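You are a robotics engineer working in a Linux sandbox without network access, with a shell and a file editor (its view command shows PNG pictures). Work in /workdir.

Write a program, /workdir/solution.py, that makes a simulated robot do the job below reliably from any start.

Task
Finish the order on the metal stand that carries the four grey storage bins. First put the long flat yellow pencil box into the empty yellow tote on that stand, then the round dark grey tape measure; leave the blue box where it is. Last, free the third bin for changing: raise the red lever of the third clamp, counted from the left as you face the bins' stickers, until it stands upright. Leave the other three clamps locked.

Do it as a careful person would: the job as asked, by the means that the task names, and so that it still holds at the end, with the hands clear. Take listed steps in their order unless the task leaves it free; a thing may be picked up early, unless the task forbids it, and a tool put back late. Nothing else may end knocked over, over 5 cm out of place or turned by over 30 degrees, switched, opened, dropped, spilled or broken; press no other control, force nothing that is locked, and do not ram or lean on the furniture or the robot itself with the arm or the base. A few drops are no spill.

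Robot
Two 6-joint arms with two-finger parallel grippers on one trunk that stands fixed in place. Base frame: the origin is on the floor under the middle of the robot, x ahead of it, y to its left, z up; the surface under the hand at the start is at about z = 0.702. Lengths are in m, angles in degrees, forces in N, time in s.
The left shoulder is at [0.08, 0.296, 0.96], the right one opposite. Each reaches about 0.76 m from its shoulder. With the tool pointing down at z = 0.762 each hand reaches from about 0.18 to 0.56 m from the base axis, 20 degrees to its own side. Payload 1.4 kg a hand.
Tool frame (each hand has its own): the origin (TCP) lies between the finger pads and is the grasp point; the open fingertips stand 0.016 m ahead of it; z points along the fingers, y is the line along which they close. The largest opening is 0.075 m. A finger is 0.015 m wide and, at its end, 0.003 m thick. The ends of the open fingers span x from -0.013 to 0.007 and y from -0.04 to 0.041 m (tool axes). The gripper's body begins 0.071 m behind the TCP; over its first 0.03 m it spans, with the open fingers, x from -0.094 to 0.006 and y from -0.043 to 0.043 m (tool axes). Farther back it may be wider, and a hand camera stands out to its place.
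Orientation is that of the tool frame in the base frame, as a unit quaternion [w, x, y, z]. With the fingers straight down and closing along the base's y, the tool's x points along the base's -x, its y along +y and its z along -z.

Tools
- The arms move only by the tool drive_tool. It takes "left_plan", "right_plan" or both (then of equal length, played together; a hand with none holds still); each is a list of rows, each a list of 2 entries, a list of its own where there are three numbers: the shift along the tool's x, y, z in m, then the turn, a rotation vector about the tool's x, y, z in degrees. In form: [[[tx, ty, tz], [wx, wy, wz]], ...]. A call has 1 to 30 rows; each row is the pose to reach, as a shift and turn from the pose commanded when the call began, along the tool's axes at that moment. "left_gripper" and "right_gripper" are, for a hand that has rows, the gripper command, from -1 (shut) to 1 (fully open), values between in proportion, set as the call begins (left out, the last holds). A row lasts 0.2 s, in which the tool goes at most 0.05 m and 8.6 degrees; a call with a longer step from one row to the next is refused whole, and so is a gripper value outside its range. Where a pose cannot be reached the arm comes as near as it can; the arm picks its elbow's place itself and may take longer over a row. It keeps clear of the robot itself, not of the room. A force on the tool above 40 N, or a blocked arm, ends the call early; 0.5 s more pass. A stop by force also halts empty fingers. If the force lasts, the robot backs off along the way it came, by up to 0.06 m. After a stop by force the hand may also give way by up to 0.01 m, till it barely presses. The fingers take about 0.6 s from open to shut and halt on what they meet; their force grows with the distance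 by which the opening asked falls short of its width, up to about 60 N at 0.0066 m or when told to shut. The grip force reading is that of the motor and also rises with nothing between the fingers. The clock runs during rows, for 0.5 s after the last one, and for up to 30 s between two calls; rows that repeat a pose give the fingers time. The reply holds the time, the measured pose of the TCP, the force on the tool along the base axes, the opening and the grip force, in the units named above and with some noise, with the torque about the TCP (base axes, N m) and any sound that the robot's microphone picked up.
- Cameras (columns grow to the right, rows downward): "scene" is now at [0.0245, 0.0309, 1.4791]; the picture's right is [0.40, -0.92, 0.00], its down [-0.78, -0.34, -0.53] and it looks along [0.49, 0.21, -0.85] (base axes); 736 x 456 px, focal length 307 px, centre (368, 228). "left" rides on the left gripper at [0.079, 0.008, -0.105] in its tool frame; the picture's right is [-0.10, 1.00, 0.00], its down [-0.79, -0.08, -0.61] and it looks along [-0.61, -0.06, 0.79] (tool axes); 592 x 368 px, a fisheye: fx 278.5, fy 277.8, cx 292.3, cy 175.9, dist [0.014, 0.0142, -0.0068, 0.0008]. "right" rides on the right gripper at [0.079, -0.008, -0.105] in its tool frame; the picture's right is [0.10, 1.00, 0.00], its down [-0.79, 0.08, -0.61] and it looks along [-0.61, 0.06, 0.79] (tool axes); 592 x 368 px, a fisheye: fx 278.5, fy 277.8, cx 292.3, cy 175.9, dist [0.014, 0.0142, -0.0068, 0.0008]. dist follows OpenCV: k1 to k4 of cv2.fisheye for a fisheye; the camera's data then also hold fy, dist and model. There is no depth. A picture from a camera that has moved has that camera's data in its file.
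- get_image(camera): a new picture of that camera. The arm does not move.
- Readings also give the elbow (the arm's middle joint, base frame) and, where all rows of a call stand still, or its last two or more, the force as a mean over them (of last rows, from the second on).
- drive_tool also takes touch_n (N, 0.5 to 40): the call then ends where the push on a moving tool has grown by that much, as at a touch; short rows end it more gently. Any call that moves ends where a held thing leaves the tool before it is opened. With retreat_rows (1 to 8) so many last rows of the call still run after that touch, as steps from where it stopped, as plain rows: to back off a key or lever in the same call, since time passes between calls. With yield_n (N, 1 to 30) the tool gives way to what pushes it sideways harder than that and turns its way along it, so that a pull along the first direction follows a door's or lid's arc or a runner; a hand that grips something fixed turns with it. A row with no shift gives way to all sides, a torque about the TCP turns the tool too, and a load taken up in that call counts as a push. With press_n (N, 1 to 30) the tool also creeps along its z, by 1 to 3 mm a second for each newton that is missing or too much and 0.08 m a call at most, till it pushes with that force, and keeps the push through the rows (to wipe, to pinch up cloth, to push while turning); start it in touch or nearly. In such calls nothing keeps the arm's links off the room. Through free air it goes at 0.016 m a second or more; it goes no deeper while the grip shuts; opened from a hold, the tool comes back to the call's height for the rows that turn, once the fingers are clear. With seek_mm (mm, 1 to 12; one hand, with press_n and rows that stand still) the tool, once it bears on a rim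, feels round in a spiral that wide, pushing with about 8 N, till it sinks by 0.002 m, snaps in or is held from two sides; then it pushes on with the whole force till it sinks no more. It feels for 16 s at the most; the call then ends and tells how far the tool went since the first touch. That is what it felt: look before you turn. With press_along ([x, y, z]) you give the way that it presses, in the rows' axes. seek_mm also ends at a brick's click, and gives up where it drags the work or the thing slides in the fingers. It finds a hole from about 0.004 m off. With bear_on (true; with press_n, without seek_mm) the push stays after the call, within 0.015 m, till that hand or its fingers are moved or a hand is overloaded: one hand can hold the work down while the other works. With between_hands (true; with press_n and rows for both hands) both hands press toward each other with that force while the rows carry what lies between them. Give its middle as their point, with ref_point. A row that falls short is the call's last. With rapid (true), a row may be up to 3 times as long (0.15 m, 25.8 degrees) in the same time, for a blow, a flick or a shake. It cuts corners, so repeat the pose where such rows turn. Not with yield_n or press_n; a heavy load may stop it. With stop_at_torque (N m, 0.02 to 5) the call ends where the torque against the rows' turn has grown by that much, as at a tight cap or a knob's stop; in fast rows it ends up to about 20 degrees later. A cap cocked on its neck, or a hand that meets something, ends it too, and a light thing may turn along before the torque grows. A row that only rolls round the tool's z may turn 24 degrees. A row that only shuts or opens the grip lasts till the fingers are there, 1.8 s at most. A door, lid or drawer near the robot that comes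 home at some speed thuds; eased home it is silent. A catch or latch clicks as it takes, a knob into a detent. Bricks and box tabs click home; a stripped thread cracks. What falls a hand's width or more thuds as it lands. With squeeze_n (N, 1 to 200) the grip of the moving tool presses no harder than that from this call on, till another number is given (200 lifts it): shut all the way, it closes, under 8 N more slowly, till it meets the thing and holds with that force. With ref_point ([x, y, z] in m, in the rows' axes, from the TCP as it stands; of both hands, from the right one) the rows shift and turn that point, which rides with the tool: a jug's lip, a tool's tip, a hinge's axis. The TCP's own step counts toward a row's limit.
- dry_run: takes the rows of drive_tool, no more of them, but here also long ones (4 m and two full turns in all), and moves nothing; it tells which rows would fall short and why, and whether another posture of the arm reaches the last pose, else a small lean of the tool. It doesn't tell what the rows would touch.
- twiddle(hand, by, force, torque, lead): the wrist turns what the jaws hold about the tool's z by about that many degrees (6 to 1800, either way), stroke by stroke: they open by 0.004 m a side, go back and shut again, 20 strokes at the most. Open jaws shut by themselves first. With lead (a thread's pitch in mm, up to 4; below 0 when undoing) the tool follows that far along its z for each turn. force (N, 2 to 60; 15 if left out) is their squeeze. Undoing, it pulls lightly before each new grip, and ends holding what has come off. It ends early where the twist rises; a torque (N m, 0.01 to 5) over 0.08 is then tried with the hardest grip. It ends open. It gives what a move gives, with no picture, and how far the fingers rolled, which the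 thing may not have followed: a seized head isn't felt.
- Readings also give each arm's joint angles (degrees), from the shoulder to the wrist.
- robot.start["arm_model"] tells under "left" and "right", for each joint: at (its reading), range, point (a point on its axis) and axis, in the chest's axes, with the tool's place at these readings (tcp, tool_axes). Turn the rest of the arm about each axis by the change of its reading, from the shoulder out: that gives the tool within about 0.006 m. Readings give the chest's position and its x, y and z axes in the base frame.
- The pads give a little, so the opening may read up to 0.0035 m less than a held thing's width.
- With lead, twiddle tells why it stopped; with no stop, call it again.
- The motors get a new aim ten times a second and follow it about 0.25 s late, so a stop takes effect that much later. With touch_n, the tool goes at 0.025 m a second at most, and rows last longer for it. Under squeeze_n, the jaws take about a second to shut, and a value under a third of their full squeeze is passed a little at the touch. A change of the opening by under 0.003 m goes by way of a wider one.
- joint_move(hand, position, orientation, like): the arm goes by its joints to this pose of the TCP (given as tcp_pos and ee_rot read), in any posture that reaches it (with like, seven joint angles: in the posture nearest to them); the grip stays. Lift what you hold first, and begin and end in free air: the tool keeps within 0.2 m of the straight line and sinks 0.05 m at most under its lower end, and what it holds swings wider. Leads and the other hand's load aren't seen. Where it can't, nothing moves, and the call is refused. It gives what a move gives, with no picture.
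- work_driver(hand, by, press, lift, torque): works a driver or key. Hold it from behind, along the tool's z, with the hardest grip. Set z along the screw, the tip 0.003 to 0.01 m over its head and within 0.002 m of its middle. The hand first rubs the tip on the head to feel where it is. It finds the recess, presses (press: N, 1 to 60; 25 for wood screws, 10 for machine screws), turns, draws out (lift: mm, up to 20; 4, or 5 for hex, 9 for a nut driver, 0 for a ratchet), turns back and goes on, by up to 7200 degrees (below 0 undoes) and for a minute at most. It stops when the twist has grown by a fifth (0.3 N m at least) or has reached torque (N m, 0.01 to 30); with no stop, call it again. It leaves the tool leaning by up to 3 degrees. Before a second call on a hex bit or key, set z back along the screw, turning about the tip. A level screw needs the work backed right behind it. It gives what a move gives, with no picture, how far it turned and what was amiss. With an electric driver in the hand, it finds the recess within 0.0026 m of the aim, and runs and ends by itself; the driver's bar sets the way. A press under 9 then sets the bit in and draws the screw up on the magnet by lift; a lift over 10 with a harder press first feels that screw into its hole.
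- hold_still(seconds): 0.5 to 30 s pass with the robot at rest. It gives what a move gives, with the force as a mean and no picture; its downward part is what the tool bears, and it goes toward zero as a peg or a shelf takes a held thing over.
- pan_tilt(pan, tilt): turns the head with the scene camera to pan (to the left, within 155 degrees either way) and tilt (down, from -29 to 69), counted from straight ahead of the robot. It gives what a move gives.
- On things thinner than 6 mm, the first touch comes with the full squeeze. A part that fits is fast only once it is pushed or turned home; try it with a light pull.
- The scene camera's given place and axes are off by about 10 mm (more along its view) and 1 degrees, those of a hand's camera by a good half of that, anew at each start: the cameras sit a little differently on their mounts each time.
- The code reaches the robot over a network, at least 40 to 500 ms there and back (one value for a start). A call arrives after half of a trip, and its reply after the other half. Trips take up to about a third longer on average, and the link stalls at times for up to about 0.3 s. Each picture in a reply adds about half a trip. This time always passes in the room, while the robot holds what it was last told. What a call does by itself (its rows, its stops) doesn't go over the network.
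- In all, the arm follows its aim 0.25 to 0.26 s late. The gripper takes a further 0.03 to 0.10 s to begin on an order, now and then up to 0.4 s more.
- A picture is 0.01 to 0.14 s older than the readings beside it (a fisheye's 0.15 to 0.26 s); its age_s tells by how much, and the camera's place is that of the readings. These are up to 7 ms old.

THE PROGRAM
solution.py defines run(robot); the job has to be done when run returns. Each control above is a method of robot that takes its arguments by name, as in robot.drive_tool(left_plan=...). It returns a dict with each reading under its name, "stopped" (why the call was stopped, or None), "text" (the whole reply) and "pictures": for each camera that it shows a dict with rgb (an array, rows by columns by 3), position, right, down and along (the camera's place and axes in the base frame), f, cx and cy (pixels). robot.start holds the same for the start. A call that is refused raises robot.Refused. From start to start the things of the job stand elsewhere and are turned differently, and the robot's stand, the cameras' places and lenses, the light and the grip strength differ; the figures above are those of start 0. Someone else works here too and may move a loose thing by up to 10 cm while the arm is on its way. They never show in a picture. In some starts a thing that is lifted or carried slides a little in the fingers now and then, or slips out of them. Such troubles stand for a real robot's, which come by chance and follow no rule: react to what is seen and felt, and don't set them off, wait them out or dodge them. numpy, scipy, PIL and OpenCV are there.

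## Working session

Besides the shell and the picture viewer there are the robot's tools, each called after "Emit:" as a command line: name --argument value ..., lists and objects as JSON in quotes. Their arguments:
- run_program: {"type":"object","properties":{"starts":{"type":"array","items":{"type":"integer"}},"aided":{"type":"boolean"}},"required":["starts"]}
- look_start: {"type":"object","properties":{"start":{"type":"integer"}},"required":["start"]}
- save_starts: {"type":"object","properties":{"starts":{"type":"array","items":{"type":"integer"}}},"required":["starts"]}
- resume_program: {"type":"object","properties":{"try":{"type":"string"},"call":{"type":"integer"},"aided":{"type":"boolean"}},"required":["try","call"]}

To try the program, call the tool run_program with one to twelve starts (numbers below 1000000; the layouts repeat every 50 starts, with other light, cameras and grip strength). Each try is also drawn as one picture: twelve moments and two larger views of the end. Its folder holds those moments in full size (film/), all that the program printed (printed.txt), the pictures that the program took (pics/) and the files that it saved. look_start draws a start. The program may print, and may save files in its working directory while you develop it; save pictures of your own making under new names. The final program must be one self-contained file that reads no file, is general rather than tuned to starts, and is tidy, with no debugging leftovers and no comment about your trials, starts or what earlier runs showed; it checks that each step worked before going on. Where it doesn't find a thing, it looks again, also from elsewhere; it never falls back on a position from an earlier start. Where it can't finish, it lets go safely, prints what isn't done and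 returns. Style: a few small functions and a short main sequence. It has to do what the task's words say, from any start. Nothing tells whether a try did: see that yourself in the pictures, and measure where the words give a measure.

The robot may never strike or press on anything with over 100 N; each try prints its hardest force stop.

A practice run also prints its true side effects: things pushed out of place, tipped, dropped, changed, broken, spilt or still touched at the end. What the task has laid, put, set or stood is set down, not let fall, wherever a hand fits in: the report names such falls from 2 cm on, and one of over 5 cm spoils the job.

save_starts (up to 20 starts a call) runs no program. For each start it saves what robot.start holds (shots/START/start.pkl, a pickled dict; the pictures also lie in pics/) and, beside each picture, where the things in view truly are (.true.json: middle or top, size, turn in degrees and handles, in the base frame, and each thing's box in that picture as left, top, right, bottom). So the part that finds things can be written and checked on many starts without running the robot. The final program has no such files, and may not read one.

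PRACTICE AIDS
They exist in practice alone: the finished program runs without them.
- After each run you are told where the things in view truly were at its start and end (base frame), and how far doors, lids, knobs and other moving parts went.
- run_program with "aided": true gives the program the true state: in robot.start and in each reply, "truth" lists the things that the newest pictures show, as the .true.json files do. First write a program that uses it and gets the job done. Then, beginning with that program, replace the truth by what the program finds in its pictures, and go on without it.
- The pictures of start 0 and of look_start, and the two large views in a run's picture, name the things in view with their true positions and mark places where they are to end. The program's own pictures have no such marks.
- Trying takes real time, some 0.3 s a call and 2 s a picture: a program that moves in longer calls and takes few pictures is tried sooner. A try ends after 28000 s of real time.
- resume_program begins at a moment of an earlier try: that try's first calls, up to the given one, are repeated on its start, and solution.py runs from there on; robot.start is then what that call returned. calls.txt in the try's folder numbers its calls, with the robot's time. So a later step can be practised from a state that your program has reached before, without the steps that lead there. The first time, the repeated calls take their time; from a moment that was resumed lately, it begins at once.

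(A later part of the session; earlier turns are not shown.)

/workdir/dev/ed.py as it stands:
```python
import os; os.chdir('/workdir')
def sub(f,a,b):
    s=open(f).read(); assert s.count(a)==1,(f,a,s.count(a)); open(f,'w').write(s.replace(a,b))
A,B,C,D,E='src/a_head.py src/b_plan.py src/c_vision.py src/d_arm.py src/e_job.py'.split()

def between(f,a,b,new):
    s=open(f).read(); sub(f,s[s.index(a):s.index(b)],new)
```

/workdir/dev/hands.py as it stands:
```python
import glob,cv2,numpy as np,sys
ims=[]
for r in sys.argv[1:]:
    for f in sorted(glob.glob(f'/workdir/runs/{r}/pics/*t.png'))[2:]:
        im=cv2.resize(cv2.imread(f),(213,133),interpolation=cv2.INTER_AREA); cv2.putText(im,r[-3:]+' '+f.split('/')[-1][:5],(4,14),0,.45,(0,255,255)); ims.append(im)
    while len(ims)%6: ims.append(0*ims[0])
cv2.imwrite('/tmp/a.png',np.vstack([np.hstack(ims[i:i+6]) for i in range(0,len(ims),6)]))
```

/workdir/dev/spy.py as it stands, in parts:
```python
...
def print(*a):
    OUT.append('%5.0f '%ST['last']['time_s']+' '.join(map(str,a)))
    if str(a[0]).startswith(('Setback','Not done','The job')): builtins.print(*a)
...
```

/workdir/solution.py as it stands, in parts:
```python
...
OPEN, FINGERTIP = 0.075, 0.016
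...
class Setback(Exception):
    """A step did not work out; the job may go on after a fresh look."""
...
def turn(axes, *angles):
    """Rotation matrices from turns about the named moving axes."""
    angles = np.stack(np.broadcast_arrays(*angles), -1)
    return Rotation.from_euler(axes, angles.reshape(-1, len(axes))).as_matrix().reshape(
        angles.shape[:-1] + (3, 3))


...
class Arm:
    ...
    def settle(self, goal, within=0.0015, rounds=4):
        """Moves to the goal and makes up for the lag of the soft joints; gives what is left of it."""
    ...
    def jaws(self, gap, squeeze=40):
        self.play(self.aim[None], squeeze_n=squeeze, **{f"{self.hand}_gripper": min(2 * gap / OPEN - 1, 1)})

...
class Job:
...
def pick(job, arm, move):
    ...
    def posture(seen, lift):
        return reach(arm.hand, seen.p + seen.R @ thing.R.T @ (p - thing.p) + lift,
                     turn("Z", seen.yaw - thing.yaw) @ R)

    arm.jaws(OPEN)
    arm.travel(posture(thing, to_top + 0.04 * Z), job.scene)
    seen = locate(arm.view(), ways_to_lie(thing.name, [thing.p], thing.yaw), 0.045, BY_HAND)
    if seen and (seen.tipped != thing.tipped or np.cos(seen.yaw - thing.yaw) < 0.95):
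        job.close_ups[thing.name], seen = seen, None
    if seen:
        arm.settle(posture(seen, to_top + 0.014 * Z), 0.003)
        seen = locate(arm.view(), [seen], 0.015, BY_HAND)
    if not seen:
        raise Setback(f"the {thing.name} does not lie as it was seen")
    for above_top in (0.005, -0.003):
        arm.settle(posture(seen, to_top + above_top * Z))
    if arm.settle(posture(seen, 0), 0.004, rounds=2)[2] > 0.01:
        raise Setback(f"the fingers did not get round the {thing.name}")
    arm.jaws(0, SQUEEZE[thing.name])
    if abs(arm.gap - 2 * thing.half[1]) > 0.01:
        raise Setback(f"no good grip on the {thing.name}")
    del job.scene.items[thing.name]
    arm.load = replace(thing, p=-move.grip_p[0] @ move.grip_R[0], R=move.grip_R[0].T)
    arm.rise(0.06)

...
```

```bash
cd /workdir && python - <<'EOF'
import glob,re,numpy as np
z=[]
for f in glob.glob('runs/*/out.txt'):
    L=[l for l in open(f)]
    for i,l in enumerate(L):
        if 'settle pick' in l:
            m=re.findall(r'(-?\d+)/(-?\d+)',l)
            last = i+1<len(L) and ('gap' in L[i+1] or 'get round' in L[i+1])
            if m and not last:
                z.append(int(m[-1][1]))
                if int(m[-1][1])>5: print(f,l.strip())
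print(len(z),np.percentile(z,[0,1,50,99,100]))
EOF
```

```text
runs/025_start81/out.txt 132      settle pick -1/4 -1/2 -0/-3 0/6
runs/017_start60/out.txt 195      settle pick 3/-8 0/1 -1/4 -2/8
runs/029_start106/out.txt 76      settle pick 4/9
runs/071_start376/out.txt 200      settle pick 2/5 -1/-2 1/5 2/7
runs/017_start69/out.txt 247      settle pick -1/-5 -2/-4 2/6 3/6
runs/029_start88/out.txt 43      settle pick -2/-3 -2/-7 -1/-3 9/17
runs/017_start28/out.txt 220      settle pick -4/-8 1/0 -4/-7 6/12
runs/016_start22/out.txt 93      settle pick 2/11 -3/-12 1/0 1/8
runs/029_start131/out.txt 98      settle pick -0/6 1/-7 1/-8 -1/9
runs/017_start27/out.txt 113      settle pick 1/-4 2/-7 3/-7 -3/6
runs/025_start86/out.txt 44      settle pick -0/-6 -1/-2 5/-14 -5/18
runs/025_start86/out.txt 48      settle pick 1/-6 3/-10 -1/4 -2/10
runs/025_start86/out.txt 131      settle pick 1/-4 1/-10 1/-7 -1/6
runs/019_start35/out.txt 425      settle pick -5/24 -5/22 -5/21 -5/21
runs/029_start124/out.txt 102      settle pick -2/-9 1/1 -1/-3 1/8
532 [-22. -11.  -1.   9.  21.]
```

```bash
cd /workdir && python - <<'EOF'
exec(open('/workdir/dev/ed.py').read())
sub(E,'''                     turn("Z", seen.yaw - thing.yaw) @ R)

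    arm.jaws(OPEN)''','''                     turn("Z", seen.yaw - thing.yaw) @ R)

    def hover(seen, above_top, within):
        if arm.settle(posture(seen, to_top + above_top * Z), within)[2] > 0.015:
            raise Setback(f"something keeps the hand off the {thing.name}")

    arm.jaws(OPEN)''')
sub(E,'''        arm.settle(posture(seen, to_top + 0.014 * Z), 0.003)
''','''        hover(seen, 0.014, 0.003)
''')
sub(E,'''        arm.settle(posture(seen, to_top + above_top * Z))
''','''        hover(seen, above_top, 0.0015)
''')
EOF
cat src/[a-e]_*.py > solution.py; python -c "import ast;ast.parse(open('solution.py').read())"
```

```text
(no output)
```

Emit:
run_program --starts '[564,565,566,567,568,569,570,571,572,573,574,575]'

```text
start 564: the program ran to its end; ended at 260 s after 154 calls; force stops 0; side effects: none; picture: runs/101_start564/film.png
truly, at the start (base frame, m): pencil box middle [0.58, -0.236, 0.714], turned -102.0 degrees; spare tote middle [0.473, 0.222, 0.822], turned 26.0 degrees; tape measure middle [0.366, -0.082, 0.735], turned -166.0 degrees; third clamp lever middle [0.64, -0.022, 0.743], turned to -0.0 degrees (shut 0.0, open 100.0); stationery box middle [0.47, -0.404, 0.724], turned -90.0 degrees; fourth clamp lever middle [0.64, -0.506, 0.743], turned to -0.0 degrees (shut 0.0, open 100.0); second clamp tip middle [0.791, 0.454, 0.73], slid to 0.002 (shut 0.0, open 0.005)
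truly, at the end (base frame, m): pencil box middle [0.479, 0.19, 0.718], turned -52.0 degrees; spare tote middle [0.473, 0.222, 0.822], turned 26.0 degrees; tape measure middle [0.484, 0.305, 0.739], turned -96.0 degrees; third clamp lever middle [0.723, -0.022, 0.788], turned to 99.1 degrees (shut 0.0, open 100.0)
truly, parts that move: third clamp lever turns from 0 (shut) to 100 (open) degrees: -0 at the start, -0 to 99.1 on the way, 99.1 at the end; fourth clamp lever turns from 0 (shut) to 100 (open) degrees: -0 at the start, -0 to -0 on the way, -0 at the end; second clamp tip slides from 0 (shut) to 5 (open) mm: 2 at the start, 2 to 2 on the way, 2 at the end; third clamp tip slides from 0 (shut) to 5 (open) mm: 2 at the start, -0 to 2 on the way, -0 at the end; fourth clamp plunger slides from -1 (shut) to 24 (open) mm: 0.4 at the start, 0.4 to 0.4 on the way, 0.4 at the end; fourth clamp tip slides from 0 (shut) to 5 (open) mm: 2 at the start, 2 to 2 on the way, 2 at the end; third clamp plunger slides from -1 (shut) to 24 (open) mm: 0.4 at the start, 0.4 to 21.7 on the way, 21.7 at the end
The job is done.

start 565: the program ran to its end; ended at 286 s after 166 calls; force stops 0; side effects: none; picture: runs/101_start565/film.png
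truly, at the start (base frame, m): pencil box middle [0.443, -0.25, 0.714], turned -110.0 degrees; spare tote middle [0.514, 0.226, 0.822], turned -107.0 degrees; tape measure middle [0.503, -0.08, 0.735], turned -171.0 degrees; third clamp lever middle [0.64, -0.072, 0.743], turned to -0.0 degrees (shut 0.0, open 100.0); stationery box middle [0.555, -0.37, 0.724], turned -90.0 degrees; fourth clamp lever middle [0.64, -0.556, 0.743], turned to -0.0 degrees (shut 0.0, open 100.0); third clamp plunger middle [0.747, -0.072, 0.73], slid to 0.0004 (shut -0.001, open 0.024)
truly, at the end (base frame, m): pencil box middle [0.53, 0.2, 0.718], turned 179.0 degrees; spare tote middle [0.514, 0.226, 0.822], turned -107.0 degrees; tape measure middle [0.438, 0.278, 0.739], turned -34.0 degrees; third clamp lever middle [0.723, -0.072, 0.788], turned to 99.1 degrees (shut 0.0, open 100.0)
truly, parts that move: third clamp lever turns from 0 (shut) to 100 (open) degrees: -0 at the start, -0 to 99.1 on the way, 99.1 at the end; fourth clamp lever turns from 0 (shut) to 100 (open) degrees: -0 at the start, -0 to -0 on the way, -0 at the end; third clamp plunger slides from -1 (shut) to 24 (open) mm: 0.4 at the start, 0.4 to 21.7 on the way, 21.7 at the end; third clamp tip slides from 0 (shut) to 5 (open) mm: 2 at the start, -0 to 2 on the way, -0 at the end; fourth clamp plunger slides from -1 (shut) to 24 (open) mm: 0.4 at the start, 0.4 to 0.4 on the way, 0.4 at the end
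Setback: the pencil box slipped out of the fingers
The job is done.

start 566: the program ran to its end; ended at 355 s after 188 calls; force stops 0; side effects: none; picture: runs/101_start566/film.png
truly, at the start (base frame, m): pencil box middle [0.631, -0.158, 0.714], turned -80.0 degrees; spare tote middle [0.627, 0.17, 0.822], turned -175.0 degrees; tape measure middle [0.499, -0.264, 0.735], turned 125.0 degrees; third clamp lever middle [0.69, -0.022, 0.743], turned to -0.0 degrees (shut 0.0, open 100.0); stationery box middle [0.52, -0.395, 0.724], turned -90.0 degrees; fourth clamp lever middle [0.69, -0.506, 0.743], turned to -0.0 degrees (shut 0.0, open 100.0); second clamp lever middle [0.69, 0.454, 0.743], turned to -0.0 degrees (shut 0.0, open 100.0)
truly, at the end (base frame, m): pencil box middle [0.623, 0.2, 0.718], turned -54.0 degrees; spare tote middle [0.627, 0.17, 0.822], turned -175.0 degrees; tape measure middle [0.606, 0.117, 0.739], turned 112.0 degrees; third clamp lever middle [0.773, -0.022, 0.788], turned to 99.1 degrees (shut 0.0, open 100.0)
truly, parts that move: third clamp lever turns from 0 (shut) to 100 (open) degrees: -0 at the start, -0 to 99.1 on the way, 99.1 at the end; fourth clamp lever turns from 0 (shut) to 100 (open) degrees: -0 at the start, -0 to -0 on the way, -0 at the end; second clamp lever turns from 0 (shut) to 100 (open) degrees: -0 at the start, -0 to -0 on the way, -0 at the end; fourth clamp plunger slides from -1 (shut) to 24 (open) mm: 0.4 at the start, 0.4 to 0.4 on the way, 0.4 at the end; fourth clamp tip slides from 0 (shut) to 5 (open) mm: 2 at the start, 2 to 2 on the way, 2 at the end; third clamp plunger slides from -1 (shut) to 24 (open) mm: 0.4 at the start, 0.4 to 21.7 on the way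, 21.7 at the end; third clamp tip slides from 0 (shut) to 5 (open) mm: 2 at the start, -0 to 2 on the way, -0 at the end
The job is done.

start 567: the program ran to its end; ended at 235 s after 149 calls; force stops 0; side effects: none; picture: runs/101_start567/film.png
truly, at the start (base frame, m): pencil box middle [0.511, -0.154, 0.714], turned -33.0 degrees; spare tote middle [0.533, 0.183, 0.822], turned 35.0 degrees; tape measure middle [0.343, -0.134, 0.735], turned -74.0 degrees; third clamp lever middle [0.64, -0.122, 0.743], turned to -0.0 degrees (shut 0.0, open 100.0); stationery box middle [0.434, -0.42, 0.724], turned -90.0 degrees; second clamp lever middle [0.64, 0.354, 0.743], turned to -0.0 degrees (shut 0.0, open 100.0); fourth clamp lever middle [0.64, -0.606, 0.743], turned to -0.0 degrees (shut 0.0, open 100.0); third clamp plunger middle [0.747, -0.122, 0.73], slid to 0.0004 (shut -0.001, open 0.024)
truly, at the end (base frame, m): pencil box middle [0.56, 0.141, 0.718], turned -59.0 degrees; spare tote middle [0.533, 0.183, 0.822], turned 35.0 degrees; tape measure middle [0.509, 0.289, 0.739], turned 77.0 degrees; third clamp lever middle [0.723, -0.122, 0.787], turned to 99.2 degrees (shut 0.0, open 100.0)
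truly, parts that move: third clamp lever turns from 0 (shut) to 100 (open) degrees: -0 at the start, -0 to 99.2 on the way, 99.2 at the end; second clamp lever turns from 0 (shut) to 100 (open) degrees: -0 at the start, -0 to -0 on the way, -0 at the end; fourth clamp lever turns from 0 (shut) to 100 (open) degrees: -0 at the start, -0 to -0 on the way, -0 at the end; third clamp plunger slides from -1 (shut) to 24 (open) mm: 0.4 at the start, 0.4 to 21.7 on the way, 21.7 at the end; third clamp tip slides from 0 (shut) to 5 (open) mm: 2 at the start, -0 to 2 on the way, -0 at the end; fourth clamp plunger slides from -1 (shut) to 24 (open) mm: 0.4 at the start, 0.4 to 0.4 on the way, 0.4 at the end
The job is done.

start 568: the program ran to its end; ended at 282 s after 186 calls; force stops 0; side effects: none; picture: runs/101_start568/film.png
truly, at the start (base frame, m): pencil box middle [0.474, -0.362, 0.714], turned 175.0 degrees; spare tote middle [0.53, 0.176, 0.822], turned 157.0 degrees; tape measure middle [0.5, -0.246, 0.735], turned -132.0 degrees; third clamp lever middle [0.69, -0.122, 0.743], turned to -0.0 degrees (shut 0.0, open 100.0); stationery box middle [0.52, -0.473, 0.724], turned -90.0 degrees; fourth clamp lever middle [0.69, -0.606, 0.743], turned to -0.0 degrees (shut 0.0, open 100.0)
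truly, at the end (base frame, m): pencil box middle [0.528, 0.203, 0.718], turned -126.0 degrees; spare tote middle [0.532, 0.175, 0.822], turned 157.0 degrees; tape measure middle [0.533, 0.08, 0.739], turned 101.0 degrees; third clamp lever middle [0.773, -0.122, 0.787], turned to 99.2 degrees (shut 0.0, open 100.0)
truly, parts that move: third clamp lever turns from 0 (shut) to 100 (open) degrees: -0 at the start, -0 to 99.2 on the way, 99.2 at the end; fourth clamp lever turns from 0 (shut) to 100 (open) degrees: -0 at the start, -0 to -0 on the way, -0 at the end; third clamp plunger slides from -1 (shut) to 24 (open) mm: 0.4 at the start, 0.4 to 21.7 on the way, 21.7 at the end; fourth clamp plunger slides from -1 (shut) to 24 (open) mm: 0.4 at the start, 0.4 to 0.4 on the way, 0.4 at the end; third clamp tip slides from 0 (shut) to 5 (open) mm: 2 at the start, -0 to 2 on the way, -0 at the end
The job is done.

start 569: the program ran to its end; ended at 269 s after 149 calls; force stops 0; side effects: none; picture: runs/101_start569/film.png
truly, at the start (base frame, m): pencil box middle [0.461, -0.089, 0.714], turned -122.0 degrees; spare tote middle [0.589, 0.165, 0.822], turned 93.0 degrees; tape measure middle [0.625, -0.027, 0.735], turned 138.0 degrees; third clamp lever middle [0.69, -0.072, 0.743], turned to -0.0 degrees (shut 0.0, open 100.0); stationery box middle [0.52, -0.279, 0.724], turned -90.0 degrees; second clamp lever middle [0.69, 0.404, 0.743], turned to -0.0 degrees (shut 0.0, open 100.0); second clamp plunger middle [0.797, 0.404, 0.73], slid to 0.0004 (shut -0.001, open 0.024); second clamp tip middle [0.841, 0.404, 0.73], slid to 0.002 (shut 0.0, open 0.005); fourth clamp lever middle [0.69, -0.556, 0.743], turned to -0.0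 degrees (shut 0.0, open 100.0)
truly, at the end (base frame, m): pencil box middle [0.59, 0.177, 0.718], turned 167.0 degrees; spare tote middle [0.589, 0.165, 0.822], turned 93.0 degrees; tape measure middle [0.511, 0.117, 0.739], turned 62.0 degrees; third clamp lever middle [0.773, -0.072, 0.787], turned to 99.2 degrees (shut 0.0, open 100.0)
truly, parts that move: third clamp lever turns from 0 (shut) to 100 (open) degrees: -0 at the start, -0 to 99.2 on the way, 99.2 at the end; second clamp lever turns from 0 (shut) to 100 (open) degrees: -0 at the start, -0 to -0 on the way, -0 at the end; second clamp plunger slides from -1 (shut) to 24 (open) mm: 0.4 at the start, 0.4 to 0.4 on the way, 0.4 at the end; second clamp tip slides from 0 (shut) to 5 (open) mm: 2 at the start, 2 to 2 on the way, 2 at the end; fourth clamp lever turns from 0 (shut) to 100 (open) degrees: -0 at the start, -0 to -0 on the way, -0 at the end; third clamp plunger slides from -1 (shut) to 24 (open) mm: 0.4 at the start, 0.4 to 21.7 on the way, 21.7 at the end; third clamp tip slides from 0 (shut) to 5 (open) mm: 2 at the start, -0 to 2 on the way, -0 at the end
The job is done.

start 570: the program ran to its end; ended at 261 s after 147 calls; force stops 0; side effects: none; picture: runs/101_start570/film.png
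truly, at the start (base frame, m): pencil box middle [0.582, -0.12, 0.714], turned 86.0 degrees; spare tote middle [0.584, 0.323, 0.822], turned 80.0 degrees; tape measure middle [0.38, 0.057, 0.735], turned -139.0 degrees; third clamp lever middle [0.64, -0.022, 0.743], turned to -0.0 degrees (shut 0.0, open 100.0); stationery box middle [0.47, -0.246, 0.724], turned -90.0 degrees; fourth clamp lever middle [0.64, -0.506, 0.743], turned to -0.0 degrees (shut 0.0, open 100.0); third clamp plunger middle [0.747, -0.022, 0.73], slid to 0.0004 (shut -0.001, open 0.024); fourth clamp plunger middle [0.747, -0.506, 0.73], slid to 0.0004 (shut -0.001, open 0.024)
truly, at the end (base frame, m): pencil box middle [0.594, 0.298, 0.718], turned -173.0 degrees; spare tote middle [0.584, 0.323, 0.822], turned 80.0 degrees; tape measure middle [0.485, 0.387, 0.739], turned 127.0 degrees; third clamp lever middle [0.723, -0.022, 0.787], turned to 99.3 degrees (shut 0.0, open 100.0)
truly, parts that move: third clamp lever turns from 0 (shut) to 100 (open) degrees: -0 at the start, -0 to 99.3 on the way, 99.3 at the end; fourth clamp lever turns from 0 (shut) to 100 (open) degrees: -0 at the start, -0 to -0 on the way, -0 at the end; third clamp plunger slides from -1 (shut) to 24 (open) mm: 0.4 at the start, 0.4 to 21.8 on the way, 21.8 at the end; fourth clamp plunger slides from -1 (shut) to 24 (open) mm: 0.4 at the start, 0.4 to 0.4 on the way, 0.4 at the end; third clamp tip slides from 0 (shut) to 5 (open) mm: 2 at the start, -0 to 2 on the way, -0 at the end; fourth clamp tip slides from 0 (shut) to 5 (open) mm: 2 at the start, 2 to 2 on the way, 2 at the end
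The job is done.

start 571: the program ran to its end; ended at 427 s after 229 calls; force stops 0; side effects: none; picture: runs/101_start571/film.png
truly, at the start (base frame, m): pencil box middle [0.611, -0.2, 0.714], turned -180.0 degrees; spare tote middle [0.62, 0.143, 0.822], turned -88.0 degrees; tape measure middle [0.478, -0.103, 0.735], turned 111.0 degrees; third clamp lever middle [0.69, -0.072, 0.743], turned to -0.0 degrees (shut 0.0, open 100.0); stationery box middle [0.603, -0.37, 0.724], turned -90.0 degrees; fourth clamp lever middle [0.69, -0.556, 0.743], turned to -0.0 degrees (shut 0.0, open 100.0); second clamp lever middle [0.69, 0.404, 0.743], turned to -0.0 degrees (shut 0.0, open 100.0)
truly, at the end (base frame, m): pencil box middle [0.643, 0.153, 0.718], turned 166.0 degrees; spare tote middle [0.619, 0.141, 0.822], turned -88.0 degrees; tape measure middle [0.582, 0.082, 0.739], turned 119.0 degrees; third clamp lever middle [0.773, -0.072, 0.788], turned to 99.1 degrees (shut 0.0, open 100.0)
truly, parts that move: third clamp lever turns from 0 (shut) to 100 (open) degrees: -0 at the start, -0 to 99.1 on the way, 99.1 at the end; fourth clamp lever turns from 0 (shut) to 100 (open) degrees: -0 at the start, -0 to -0 on the way, -0 at the end; second clamp lever turns from 0 (shut) to 100 (open) degrees: -0 at the start, -0 to -0 on the way, -0 at the end; third clamp plunger slides from -1 (shut) to 24 (open) mm: 0.4 at the start, 0.4 to 21.7 on the way, 21.7 at the end; third clamp tip slides from 0 (shut) to 5 (open) mm: 2 at the start, -0 to 2 on the way, -0 at the end; fourth clamp plunger slides from -1 (shut) to 24 (open) mm: 0.4 at the start, 0.4 to 0.4 on the way, 0.4 at the end; fourth clamp tip slides from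 0 (shut) to 5 (open) mm: 2 at the start, 2 to 2 on the way, 2 at the end; second clamp plunger slides from -1 (shut) to 24 (open) mm: 0.4 at the start, 0.4 to 0.4 on the way, 0.4 at the end
The job is done.

start 572: the program ran to its end; ended at 348 s after 195 calls; force stops 0; side effects: none; picture: runs/101_start572/film.png
truly, at the start (base frame, m): pencil box middle [0.543, -0.237, 0.714], turned 24.0 degrees; spare tote middle [0.483, 0.202, 0.822], turned -148.0 degrees; tape measure middle [0.527, -0.065, 0.735], turned 146.0 degrees; third clamp lever middle [0.64, -0.072, 0.743], turned to -0.0 degrees (shut 0.0, open 100.0); stationery box middle [0.549, -0.37, 0.724], turned -90.0 degrees; fourth clamp lever middle [0.64, -0.556, 0.743], turned to -0.0 degrees (shut 0.0, open 100.0); third clamp plunger middle [0.747, -0.072, 0.73], slid to 0.0004 (shut -0.001, open 0.024)
truly, at the end (base frame, m): pencil box middle [0.507, 0.192, 0.718], turned -78.0 degrees; spare tote middle [0.483, 0.202, 0.822], turned -148.0 degrees; tape measure middle [0.421, 0.244, 0.739], turned -47.0 degrees; third clamp lever middle [0.723, -0.072, 0.787], turned to 99.2 degrees (shut 0.0, open 100.0)
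truly, parts that move: third clamp lever turns from 0 (shut) to 100 (open) degrees: -0 at the start, -0 to 99.2 on the way, 99.2 at the end; fourth clamp lever turns from 0 (shut) to 100 (open) degrees: -0 at the start, -0 to -0 on the way, -0 at the end; third clamp plunger slides from -1 (shut) to 24 (open) mm: 0.4 at the start, 0.4 to 21.8 on the way, 21.8 at the end; third clamp tip slides from 0 (shut) to 5 (open) mm: 2 at the start, -0 to 2 on the way, -0 at the end; fourth clamp plunger slides from -1 (shut) to 24 (open) mm: 0.4 at the start, 0.4 to 0.4 on the way, 0.4 at the end; fourth clamp tip slides from 0 (shut) to 5 (open) mm: 2 at the start, 2 to 2 on the way, 2 at the end; second clamp tip slides from 0 (shut) to 5 (open) mm: 2 at the start, 2 to 2 on the way, 2 at the end
The job is done.

start 573: the program ran to its end; ended at 467 s after 279 calls; force stops 0; side effects: none; picture: runs/101_start573/film.png
truly, at the start (base frame, m): pencil box middle [0.625, -0.276, 0.714], turned 112.0 degrees; spare tote middle [0.559, 0.225, 0.822], turned 63.0 degrees; tape measure middle [0.422, -0.134, 0.735], turned -122.0 degrees; third clamp lever middle [0.69, -0.072, 0.743], turned to -0.0 degrees (shut 0.0, open 100.0); stationery box middle [0.52, -0.434, 0.724], turned -90.0 degrees; fourth clamp lever middle [0.69, -0.556, 0.743], turned to -0.0 degrees (shut 0.0, open 100.0); second clamp lever middle [0.69, 0.404, 0.743], turned to -0.0 degrees (shut 0.0, open 100.0)
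truly, at the end (base frame, m): pencil box middle [0.573, 0.193, 0.718], turned -13.0 degrees; spare tote middle [0.559, 0.225, 0.822], turned 63.0 degrees; tape measure middle [0.512, 0.29, 0.722], turned -75.0 degrees; third clamp lever middle [0.773, -0.072, 0.787], turned to 99.2 degrees (shut 0.0, open 100.0)
truly, parts that move: third clamp lever turns from 0 (shut) to 100 (open) degrees: -0 at the start, -0 to 99.2 on the way, 99.2 at the end; fourth clamp lever turns from 0 (shut) to 100 (open) degrees: -0 at the start, -0 to -0 on the way, -0 at the end; second clamp lever turns from 0 (shut) to 100 (open) degrees: -0 at the start, -0 to -0 on the way, -0 at the end; third clamp plunger slides from -1 (shut) to 24 (open) mm: 0.4 at the start, 0.4 to 21.8 on the way, 21.8 at the end; third clamp tip slides from 0 (shut) to 5 (open) mm: 2 at the start, -0 to 2 on the way, -0 at the end; fourth clamp plunger slides from -1 (shut) to 24 (open) mm: 0.4 at the start, 0.4 to 0.4 on the way, 0.4 at the end; fourth clamp tip slides from 0 (shut) to 5 (open) mm: 2 at the start, 2 to 2 on the way, 2 at the end
Setback: the pencil box slipped out of the fingers
Setback: the tape measure slipped out of the fingers
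Setback: the tape measure does not show where it was set down
Setback: the fingers did not get round the tape measure
Setback: the fingers did not get round the tape measure
The job is done.

start 574: the program ran to its end; ended at 212 s after 113 calls; force stops 0; side effects: none; picture: runs/101_start574/film.png
truly, at the start (base frame, m): pencil box middle [0.478, -0.353, 0.714], turned -8.0 degrees; spare tote middle [0.507, 0.064, 0.822], turned -20.0 degrees; tape measure middle [0.54, -0.22, 0.735], turned 152.0 degrees; stationery box middle [0.52, -0.468, 0.724], turned -90.0 degrees; fourth clamp lever middle [0.69, -0.556, 0.743], turned to -0.0 degrees (shut 0.0, open 100.0); second clamp lever middle [0.69, 0.404, 0.743], turned to -0.0 degrees (shut 0.0, open 100.0)
truly, at the end (base frame, m): pencil box middle [0.528, 0.069, 0.718], turned 85.0 degrees; spare tote middle [0.507, 0.064, 0.822], turned -20.0 degrees; third clamp lever middle [0.773, -0.072, 0.787], turned to 99.2 degrees (shut 0.0, open 100.0)
truly, parts that move: fourth clamp lever turns from 0 (shut) to 100 (open) degrees: -0 at the start, -0 to -0 on the way, -0 at the end; second clamp lever turns from 0 (shut) to 100 (open) degrees: -0 at the start, -0 to -0 on the way, -0 at the end; fourth clamp plunger slides from -1 (shut) to 24 (open) mm: 0.4 at the start, 0.4 to 0.4 on the way, 0.4 at the end; fourth clamp tip slides from 0 (shut) to 5 (open) mm: 2 at the start, 2 to 2 on the way, 2 at the end; third clamp lever turns from 0 (shut) to 100 (open) degrees: -0 at the start, -0 to 99.2 on the way, 99.2 at the end; third clamp plunger slides from -1 (shut) to 24 (open) mm: 0.4 at the start, 0.4 to 21.8 on the way, 21.8 at the end; third clamp tip slides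 from 0 (shut) to 5 (open) mm: 2 at the start, -0 to 2 on the way, -0 at the end; second clamp plunger slides from -1 (shut) to 24 (open) mm: 0.4 at the start, 0.4 to 0.4 on the way, 0.4 at the end
The job is done.

start 575: the program ran to its end; ended at 317 s after 182 calls; force stops 0; side effects: none; picture: runs/101_start575/film.png
truly, at the start (base frame, m): pencil box middle [0.486, -0.336, 0.714], turned -174.0 degrees; spare tote middle [0.526, 0.188, 0.822], turned 39.0 degrees; tape measure middle [0.441, -0.166, 0.735], turned 119.0 degrees; third clamp lever middle [0.64, -0.122, 0.743], turned to -0.0 degrees (shut 0.0, open 100.0); stationery box middle [0.47, -0.478, 0.724], turned -90.0 degrees; fourth clamp lever middle [0.64, -0.606, 0.743], turned to -0.0 degrees (shut 0.0, open 100.0); third clamp plunger middle [0.747, -0.122, 0.73], slid to 0.0004 (shut -0.001, open 0.024)
truly, at the end (base frame, m): pencil box middle [0.512, 0.176, 0.718], turned -38.0 degrees; spare tote middle [0.526, 0.188, 0.822], turned 39.0 degrees; tape measure middle [0.513, 0.266, 0.739], turned -84.0 degrees; third clamp lever middle [0.723, -0.122, 0.788], turned to 99.1 degrees (shut 0.0, open 100.0)
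truly, parts that move: third clamp lever turns from 0 (shut) to 100 (open) degrees: -0 at the start, -0 to 99.1 on the way, 99.1 at the end; fourth clamp lever turns from 0 (shut) to 100 (open) degrees: -0 at the start, -0 to -0 on the way, -0 at the end; third clamp plunger slides from -1 (shut) to 24 (open) mm: 0.4 at the start, 0.4 to 21.7 on the way, 21.7 at the end; fourth clamp plunger slides from -1 (shut) to 24 (open) mm: 0.4 at the start, 0.4 to 0.4 on the way, 0.4 at the end; third clamp tip slides from 0 (shut) to 5 (open) mm: 2 at the start, -0 to 2 on the way, -0 at the end; fourth clamp tip slides from 0 (shut) to 5 (open) mm: 2 at the start, 2 to 2 on the way, 2 at the end
The job is done.
```

```bash
cd /workdir && cp solution.py dev/solution_101.py && python dev/hands.py 101_start573 101_start574
```

```text
(no output)
```

View /tmp/a.png

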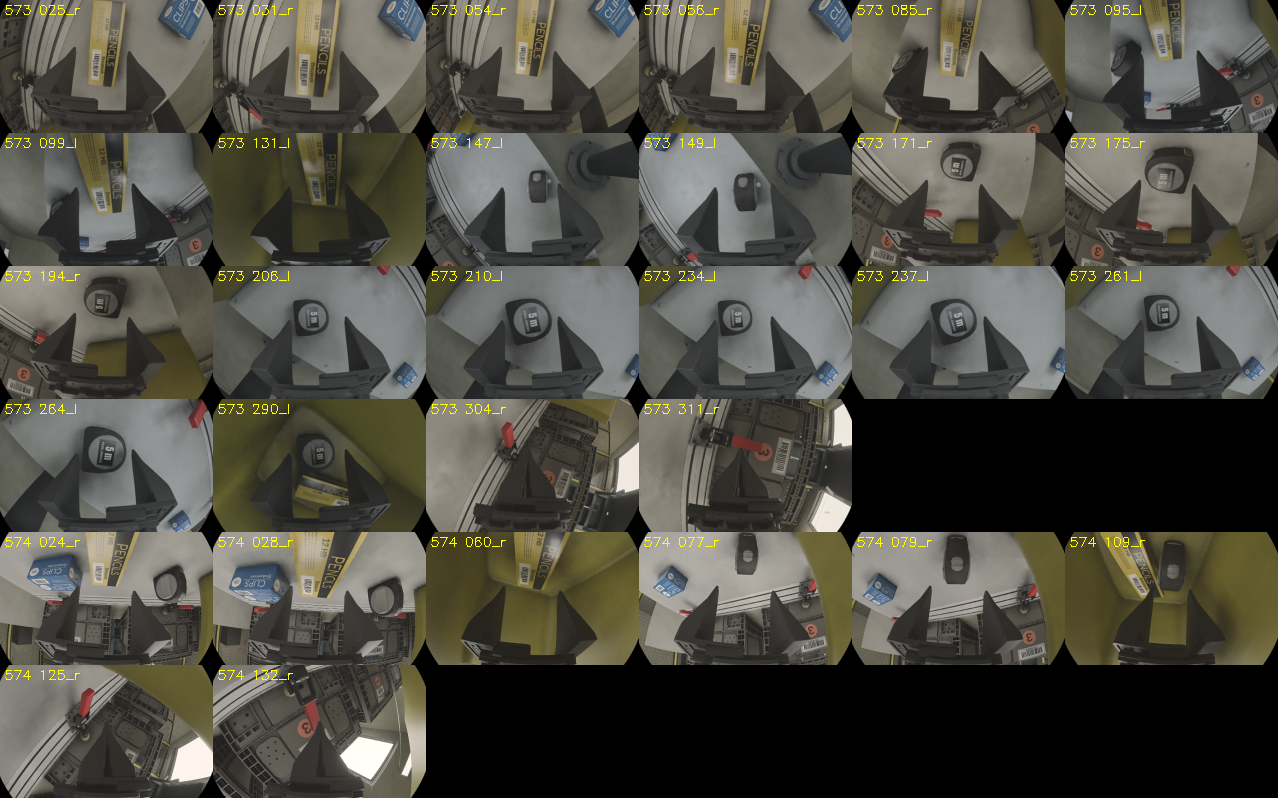

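```bash
cd /workdir && cat src/c_vision.py | sed -n 1,260p; cat dev/t48.py
```

```text
# ---------------------------------------------------------------- vision

class Camera:
    """A picture's camera; mount is the shift and turn by which it sits off its given place."""

    def __init__(self, picture, mount):
        axes = np.stack([picture["right"], picture["down"], picture["along"]], 1)
        self.place = picture["position"] + axes @ mount[:3]
        self.axes = axes @ cv2.Rodrigues(mount[3:])[0]
        self.focal = np.array([picture["f"], picture.get("fy", picture["f"])])
        self.centre = np.array([picture["cx"], picture["cy"]]) - 0.5
        self.bend = np.r_[picture["dist"][::-1], 1] if picture.get("model") == "fisheye" else None

    def pixels(self, points):
        local = (points - self.place) @ self.axes
        if self.bend is None:
            scale = 1 / np.maximum(local[..., 2], 0.01)
        else:
            off = norm(local[..., :2]) + 1e-9
            angle = np.arctan2(off, local[..., 2])
            scale = angle * np.polyval(self.bend, angle ** 2) / off
        return self.centre + self.focal * local[..., :2] * scale[..., None]

    def scale(self, points):
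        """Pixels to the metre at these points."""
        return self.focal[0] / norm(points - self.place)

    def at_height(self, pixels, z):
        flat = (pixels - self.centre) / self.focal
        off = angle = norm(flat)[..., None] + 1e-9
        for _ in range(4):
            angle = np.arctan(off) if self.bend is None else off / np.polyval(self.bend, angle ** 2)
        rays = np.concatenate([flat / off * np.sin(angle), np.cos(angle)], -1) @ self.axes.T
        return self.place + rays * (z - self.place[2]) / np.minimum(rays[..., 2:], -1e-3)


class View(Camera):
    """A camera with its picture, the colour cast taken out, and a mask of what is hidden in it."""

    def __init__(self, picture, mount=np.zeros(6)):
        super().__init__(picture, mount)
        self.picture = picture
        rgb = cv2.GaussianBlur(picture["rgb"].astype(np.float32), (0, 0), 0.7) + 1
        grey = rgb[(rgb.min(-1) > 0.75 * rgb.max(-1)) & (rgb.max(-1) < 245)
                   & (rgb[..., 1] > np.percentile(rgb[..., 1], 75))]
        self.rgb = rgb / (np.median(grey / grey.mean(-1, keepdims=True), 0) if len(grey) > 10000 else 1)
        self.hidden = np.ones(rgb.shape[:2], np.uint8)
        self.hidden[3:-3, 3:-3] = 0

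    def cue(self, name):
        """An image in which the named thing is brighter than its surroundings, by about one."""
        r, g, b = np.moveaxis(self.rgb, -1, 0)
        if name == TAPE:
            light = self.rgb.max(-1) + np.maximum(r - b, 0)
            return -np.log(np.minimum(light, np.percentile(light, 78)) + 5)
        if name == BOX:
            return 5 * np.maximum(np.minimum(r - b, 1.5 * (g - b)), -5) / np.percentile(g, 85)
        colours = {TOTE: np.minimum(r, g) - b, BLUE: 2.5 * (b - r), HANDLE: r - g - 2 * np.maximum(g - b, 0)}
        return np.clip(2.2 * colours[name] / (self.rgb.mean(-1) + 15), 0, 1)

    def cover(self, points, margin=1):
        """A mask of the convex shape that these points span."""
        chords = np.linspace(points[:, None], points, 5).reshape(-1, 3)
        hull = cv2.convexHull(np.clip(self.pixels(chords), -2000, 2000).round().astype(np.int32))
        mask = cv2.fillConvexPoly(np.zeros_like(self.hidden), hull, 1)
        return cv2.polylines(mask, [hull], True, 1, 2 * margin - 1)


def sample(image, pixels):
    return map_coordinates(image, [pixels[..., 1], pixels[..., 0]], order=1, mode="nearest")


def contrast(cue, pixels, outward, span=1.5):
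    return sample(cue, pixels - span * outward) - sample(cue, pixels + span * outward)


def corners(thing):
    """Points that span a thing's shape."""
    local = grid((-1, 1), (-1, 1), (-1, 1)) * thing.half
    if thing.name == TAPE:
        arc = np.linspace(0, np.pi, 11)
        arch = np.vstack([np.c_[np.cos(arc), np.sin(arc)], grid((-1, 1), [-0.7]), grid((-0.8, 0.8), [-1])])
        local = np.array([(x, side, z) for x, z in arch for side in (-1, 1)])
        local = local[:, [0, 1, 2] if thing.half[2] > thing.half[1] else [0, 2, 1]] * thing.half
    if thing.name == TOTE:
        local[:, :2] -= np.sign(local[:, :2]) * (TOTE_CORNER + TOTE_TAPER * (local[:, 2:] < 0))
        local = (local[:, None] + TOTE_CORNER * turn("Z", np.arange(16) * np.pi / 8) @ X).reshape(-1, 3)
    return thing.p + local @ thing.R.T


def trace(camera, line, count):
    """Points spread along a line as the camera sees it, and the way across it in the picture."""
    along = np.r_[0, np.cumsum(norm(np.diff(camera.pixels(line), axis=0)))]
    at = (np.arange(count) + 0.5) / count * along[-1]
    points = resample(line, along, at)
    way = camera.pixels(resample(line, along, at + 0.05)) - camera.pixels(points)
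    return points, way[:, ::-1] * (1, -1) / (norm(way)[:, None] + 1e-9)


def outline(camera, thing, count=90):
    """Points along a thing's outline, and the way outward in the picture."""
    points = corners(thing)
    sight = points - camera.place
    axis = (sight / norm(sight)[:, None]).mean(0)
    across = np.cross(axis, camera.axes[:, 0])
    flat = sight @ np.c_[np.cross(across, axis), across] / np.maximum(sight @ axis, 0.01)[:, None]
    ring = cv2.convexHull(flat.astype(np.float32), returnPoints=False).ravel()
    return trace(camera, points[np.r_[ring, ring[0]]], count)


def tape_likeness(view, cue, tape):
    """What speaks for a tape measure within this outline (a light hub) less what does not (yellow)."""
    long, wide, high = tape.R.T
    face, up = (high, wide) if tape.tipped else (wide, high)
    angles = np.arange(12)[:, None] * np.pi / 6
    facing = face @ (view.place - tape.p) / norm(view.place - tape.p)
    ring = tape.p + tape.half.min() * face * np.sign(facing)
    ring = ring + 0.022 * (np.cos(angles) * long + np.sin(angles) * up)
    case = sample(cue, view.pixels(tape.p + 0.7 * (corners(tape) - tape.p)))
    hub = np.percentile(case, 70) - np.percentile(sample(cue, view.pixels(ring)), 70)
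    inside = view.cover(tape.p + 0.8 * (corners(tape) - tape.p))
    yellow = inside & (view.hidden == 0) & (view.cue(TOTE) > 0.4)
    return min(0.5 * hub, 0.1 + 0.4 * abs(facing)) - 2 * yellow.sum() / (inside.sum() + 1)


def fit(view, cue, guess, doubt, reaches):
    """Draws a thing's outline onto the edges in the picture.

    doubt is how far the guess may be off (shift in m, then turn in rad) and reaches how many
    pixels to search in each round.
    """
    change, thing = np.zeros(6), guess

    def moved(change):
        shift, spin = (change * doubt).reshape(2, 3)
        return replace(guess, p=guess.p + shift, R=cv2.Rodrigues(spin)[0] @ guess.R)

    def misses(change):
        trial = moved(change)
        return dot(view.pixels(trial.p + local @ trial.R.T) - edges, outward)

    for reach in reaches:
        points, outward = outline(view, thing)
        pixels, local = view.pixels(points), (points - thing.p) @ thing.R
        offsets = np.linspace(-reach, reach, 41)
        probes = pixels[:, None] + offsets[:, None] * outward[:, None]
        steps = contrast(cue, probes, outward[:, None]) * (sample(view.hidden, probes) == 0)
        edges = pixels + offsets[(steps * (1 - 0.5 * (offsets / reach) ** 2)).argmax(1), None] * outward
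        weight = np.clip((steps.max(1) - 0.08) / 0.25, 0, 1) * (sample(view.hidden, pixels) == 0)
        for _ in range(3):
            miss = misses(change)
            slope = np.stack([misses(change + step) - miss for step in 1e-3 * np.eye(6)]) / 1e-3
            pull = slope * weight / (1 + (3 * miss / reach) ** 2) / (2 + reach / 2) ** 2
            change = change - np.linalg.solve(pull @ slope.T + np.eye(6), pull @ miss + change)
        thing = moved(change)
    points, outward = outline(view, thing)
    pixels = view.pixels(points)
    steps = contrast(cue, pixels, outward, max(0.0025 * view.scale(thing.p), 1.5))
    found = np.where(sample(view.hidden, pixels), 0.3, np.tanh(steps / 0.5))
    return replace(thing, share=found.mean() + (tape_likeness(view, cue, thing) if thing.name == TAPE else 0))


def locate(view, guesses, spread, doubt, cue=None):
    """The thing that shows best within spread metres of any of these guesses, or None."""
    if not guesses:
        return None
    cue = view.cue(guesses[0].name) if cue is None else cue
    shifts = grid(*[np.linspace(-spread, spread, 25)] * 2, (-0.012, 0, 0.012) if doubt is BY_HAND else [0])
    blur = max(spread / 15 * view.scale(guesses[0].p), 0.8)
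    slopes = np.array(np.gradient(cv2.GaussianBlur(cue, (0, 0), blur))[::-1])
    slopes *= (view.hidden == 0) / np.sqrt((slopes ** 2).sum(0) + (0.1 / blur) ** 2)
    ranked = [(0, guesses[0])]
    for guess in guesses:
        points, outward = outline(view, guess, 60)
        pixels = view.pixels(points + shifts[:, None])
        rise = sample(slopes[0], pixels) @ outward[:, 0] + sample(slopes[1], pixels) @ outward[:, 1]
        ranked.append((rise.min(), replace(guess, p=guess.p + shifts[rise.argmin()])))
    ranked.sort(key=lambda entry: entry[0])
    fits = [fit(view, cue, guess, doubt, np.geomspace(5 * blur, 2, 5)) for tipped in (False, True)
            for guess in [guess for _, guess in ranked if guess.tipped == tipped][:4]]
    thing = max(fits, key=lambda thing: thing.share - 0.1 * thing.tipped)
    return thing if thing.share > (0.33 if thing.name == TOTE else 0.42) else None


def blobs(view, mask, height, least_area):
    """Where the patches of a mask lie, taken to be at that height; the largest first."""
    _, _, stats, centres = cv2.connectedComponentsWithStats(mask.astype(np.uint8))
    places = view.at_height(centres[1:], height)
    areas = stats[1:, cv2.CC_STAT_AREA] * ((places - view.place) @ view.axes[:, 2] / view.focal[0]) ** 2
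    return [places[i] for i in np.argsort(-areas) if areas[i] > least_area]


def red_handles(views):
    """The red handles that show whole in these views, each as picture, pixel and rough place."""
    for view in views:
        for place in blobs(view, view.cue(HANDLE) > 0.9, TOP + PIVOT_HEIGHT + OUTER_HANDLES[0, 2], 6e-4):
            rim = view.pixels(place + BALL * (0.04, 0.04, 0))
            if norm(place[:2]) < 1.7 and not sample(view.hidden, rim).any():
                yield view.picture, view.pixels(place), place


def stand_between(first, last):
    """The x, y and yaw of a stand whose outer handles lie at these places."""
    yaw = np.arctan2(last[0] - first[0], first[1] - last[1])
    return np.r_[((first + last) / 2 - turn("Z", yaw) @ OUTER_HANDLES.mean(0))[:2], yaw]


def calibrate_head(views):
    """The head camera's mount and the stand, or no stand if an outer handle shows too seldom."""
    seen, span = list(red_handles(views)), norm(OUTER_HANDLES[0] - OUTER_HANDLES[1])
    guesses = [stand_between(first, last) for (_, _, first), (_, _, last) in product(seen, seen)
               if abs(norm(first - last) - span) < 0.12 and np.cross(last, first)[2] > 0]
    rough = np.median(guesses or [np.zeros(3)], 0)
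    marks = [[(picture, pixel, handle) for picture, pixel, place in seen
              if norm(Stand(*rough).at(handle) - place) < 0.13] for handle in OUTER_HANDLES]
    if not guesses or min(map(len, marks)) < 3:
        return np.zeros(6), None

    def misses(x):
        off = [Camera(picture, x[:6]).pixels(Stand(*x[6:]).at(handle)) - pixel
               for picture, pixel, handle in marks[0] + marks[1]]
        return np.r_[np.ravel(off), 0.2 * x[:6] / (0.01, 0.01, 0.02, 0.02, 0.02, 0.02)]

    best = least_squares(misses, np.r_[np.zeros(6), rough], loss="soft_l1", f_scale=0.4, x_scale=0.01).x
    return best[:6], Stand(*best[6:])


def finger_lines(p, R, gap):
    return [p + ((FINGER + gap / 2 * Y) * (1, side, 1))[::side] @ R.T for side in (-1, 1)]


MOUNT_SHIFTS = grid(*[np.arange(-0.0168, 0.017, 0.0012)] * 3)


def finger_match(picture, p, R):
    """How well the open fingers show where they should, for each shift of the hand camera."""
    view, score = View(picture), 0
    for line in finger_lines(p, R, OPEN):
        points, outward = trace(view, line, 30)
        pixels = view.pixels(points - (MOUNT_SHIFTS @ view.axes.T)[:, None])
        score += np.tanh(contrast(view.cue(TAPE), pixels, outward) / 0.5).sum(1)
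    return score


def rough_places(view, name, region):
    """Where patches with the named thing's colour lie in this region, if seen steeply enough."""
    cue, half = view.cue(name), HALF_SIZE[name]
    size = int(view.focal[0] * 0.02 / (view.place[2] - TOP)) | 1
    if name in (BOX, TAPE):
        cue = cv2.morphologyEx(cue, cv2.MORPH_TOPHAT, np.ones((5 * size, 5 * size)))
    cue = cue * (region & (view.hidden == 0))
    if name == TAPE:
        cue = cv2.blur(cue, (2 * size + 1, 2 * size + 1))  # face on, only a thin ring of it is dark
    mask = (cue > (0.3 if name in (BOX, TAPE) else 0.5)).astype(np.uint8)
    mask = cv2.morphologyEx(mask, cv2.MORPH_CLOSE, np.ones((size, size)))
    places = blobs(view, mask, TOP + half[2], 0.5 * half[0] * half[1])
    return [place for place in places if norm(place - view.place) < 1.7 * (view.place[2] - TOP)]

exec(open('/workdir/dev/raw.py').read())
import sys,glob
d='runs/090_start520/pics/'
fs=sorted(glob.glob(d+'*_scene.png'))
m,stand=calibrate_head([View(rawpic(f)) for f in fs[1:7]])
ts=find_things(View(rawpic(fs[7]),m),stand,[TOTE,BLUE,BOX,TAPE])
sc=Scene(stand,ts.pop(TOTE),ts)
S={}
for h in SIDE:
    pic=rawpic(d+f'000_{h}.png'); S[h]=finger_match(pic,*tool_of(pic,h))
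show=lambda ts:[f'{n[:4]} {t.p} {np.degrees(t.yaw):.0f}{"*"*int(t.tipped)} ({t.share:.2f})' for n,t in ts.items()]
for f in sorted(glob.glob(d+'*t.png')):
    n=int(f.split('/')[-1][:3]); h=f.split('_')[-1][:-4]
    if not 200<n<335: continue
    a=rawarm(rawpic(f),h,S[h]); v=a.view()
    print(n,h,np.degrees(a.q).round(),'IN',*show(find_in_tote(v,sc,[TAPE])),'ON',*show(find_things(v,stand,[TOTE,BLUE,TAPE])))
```

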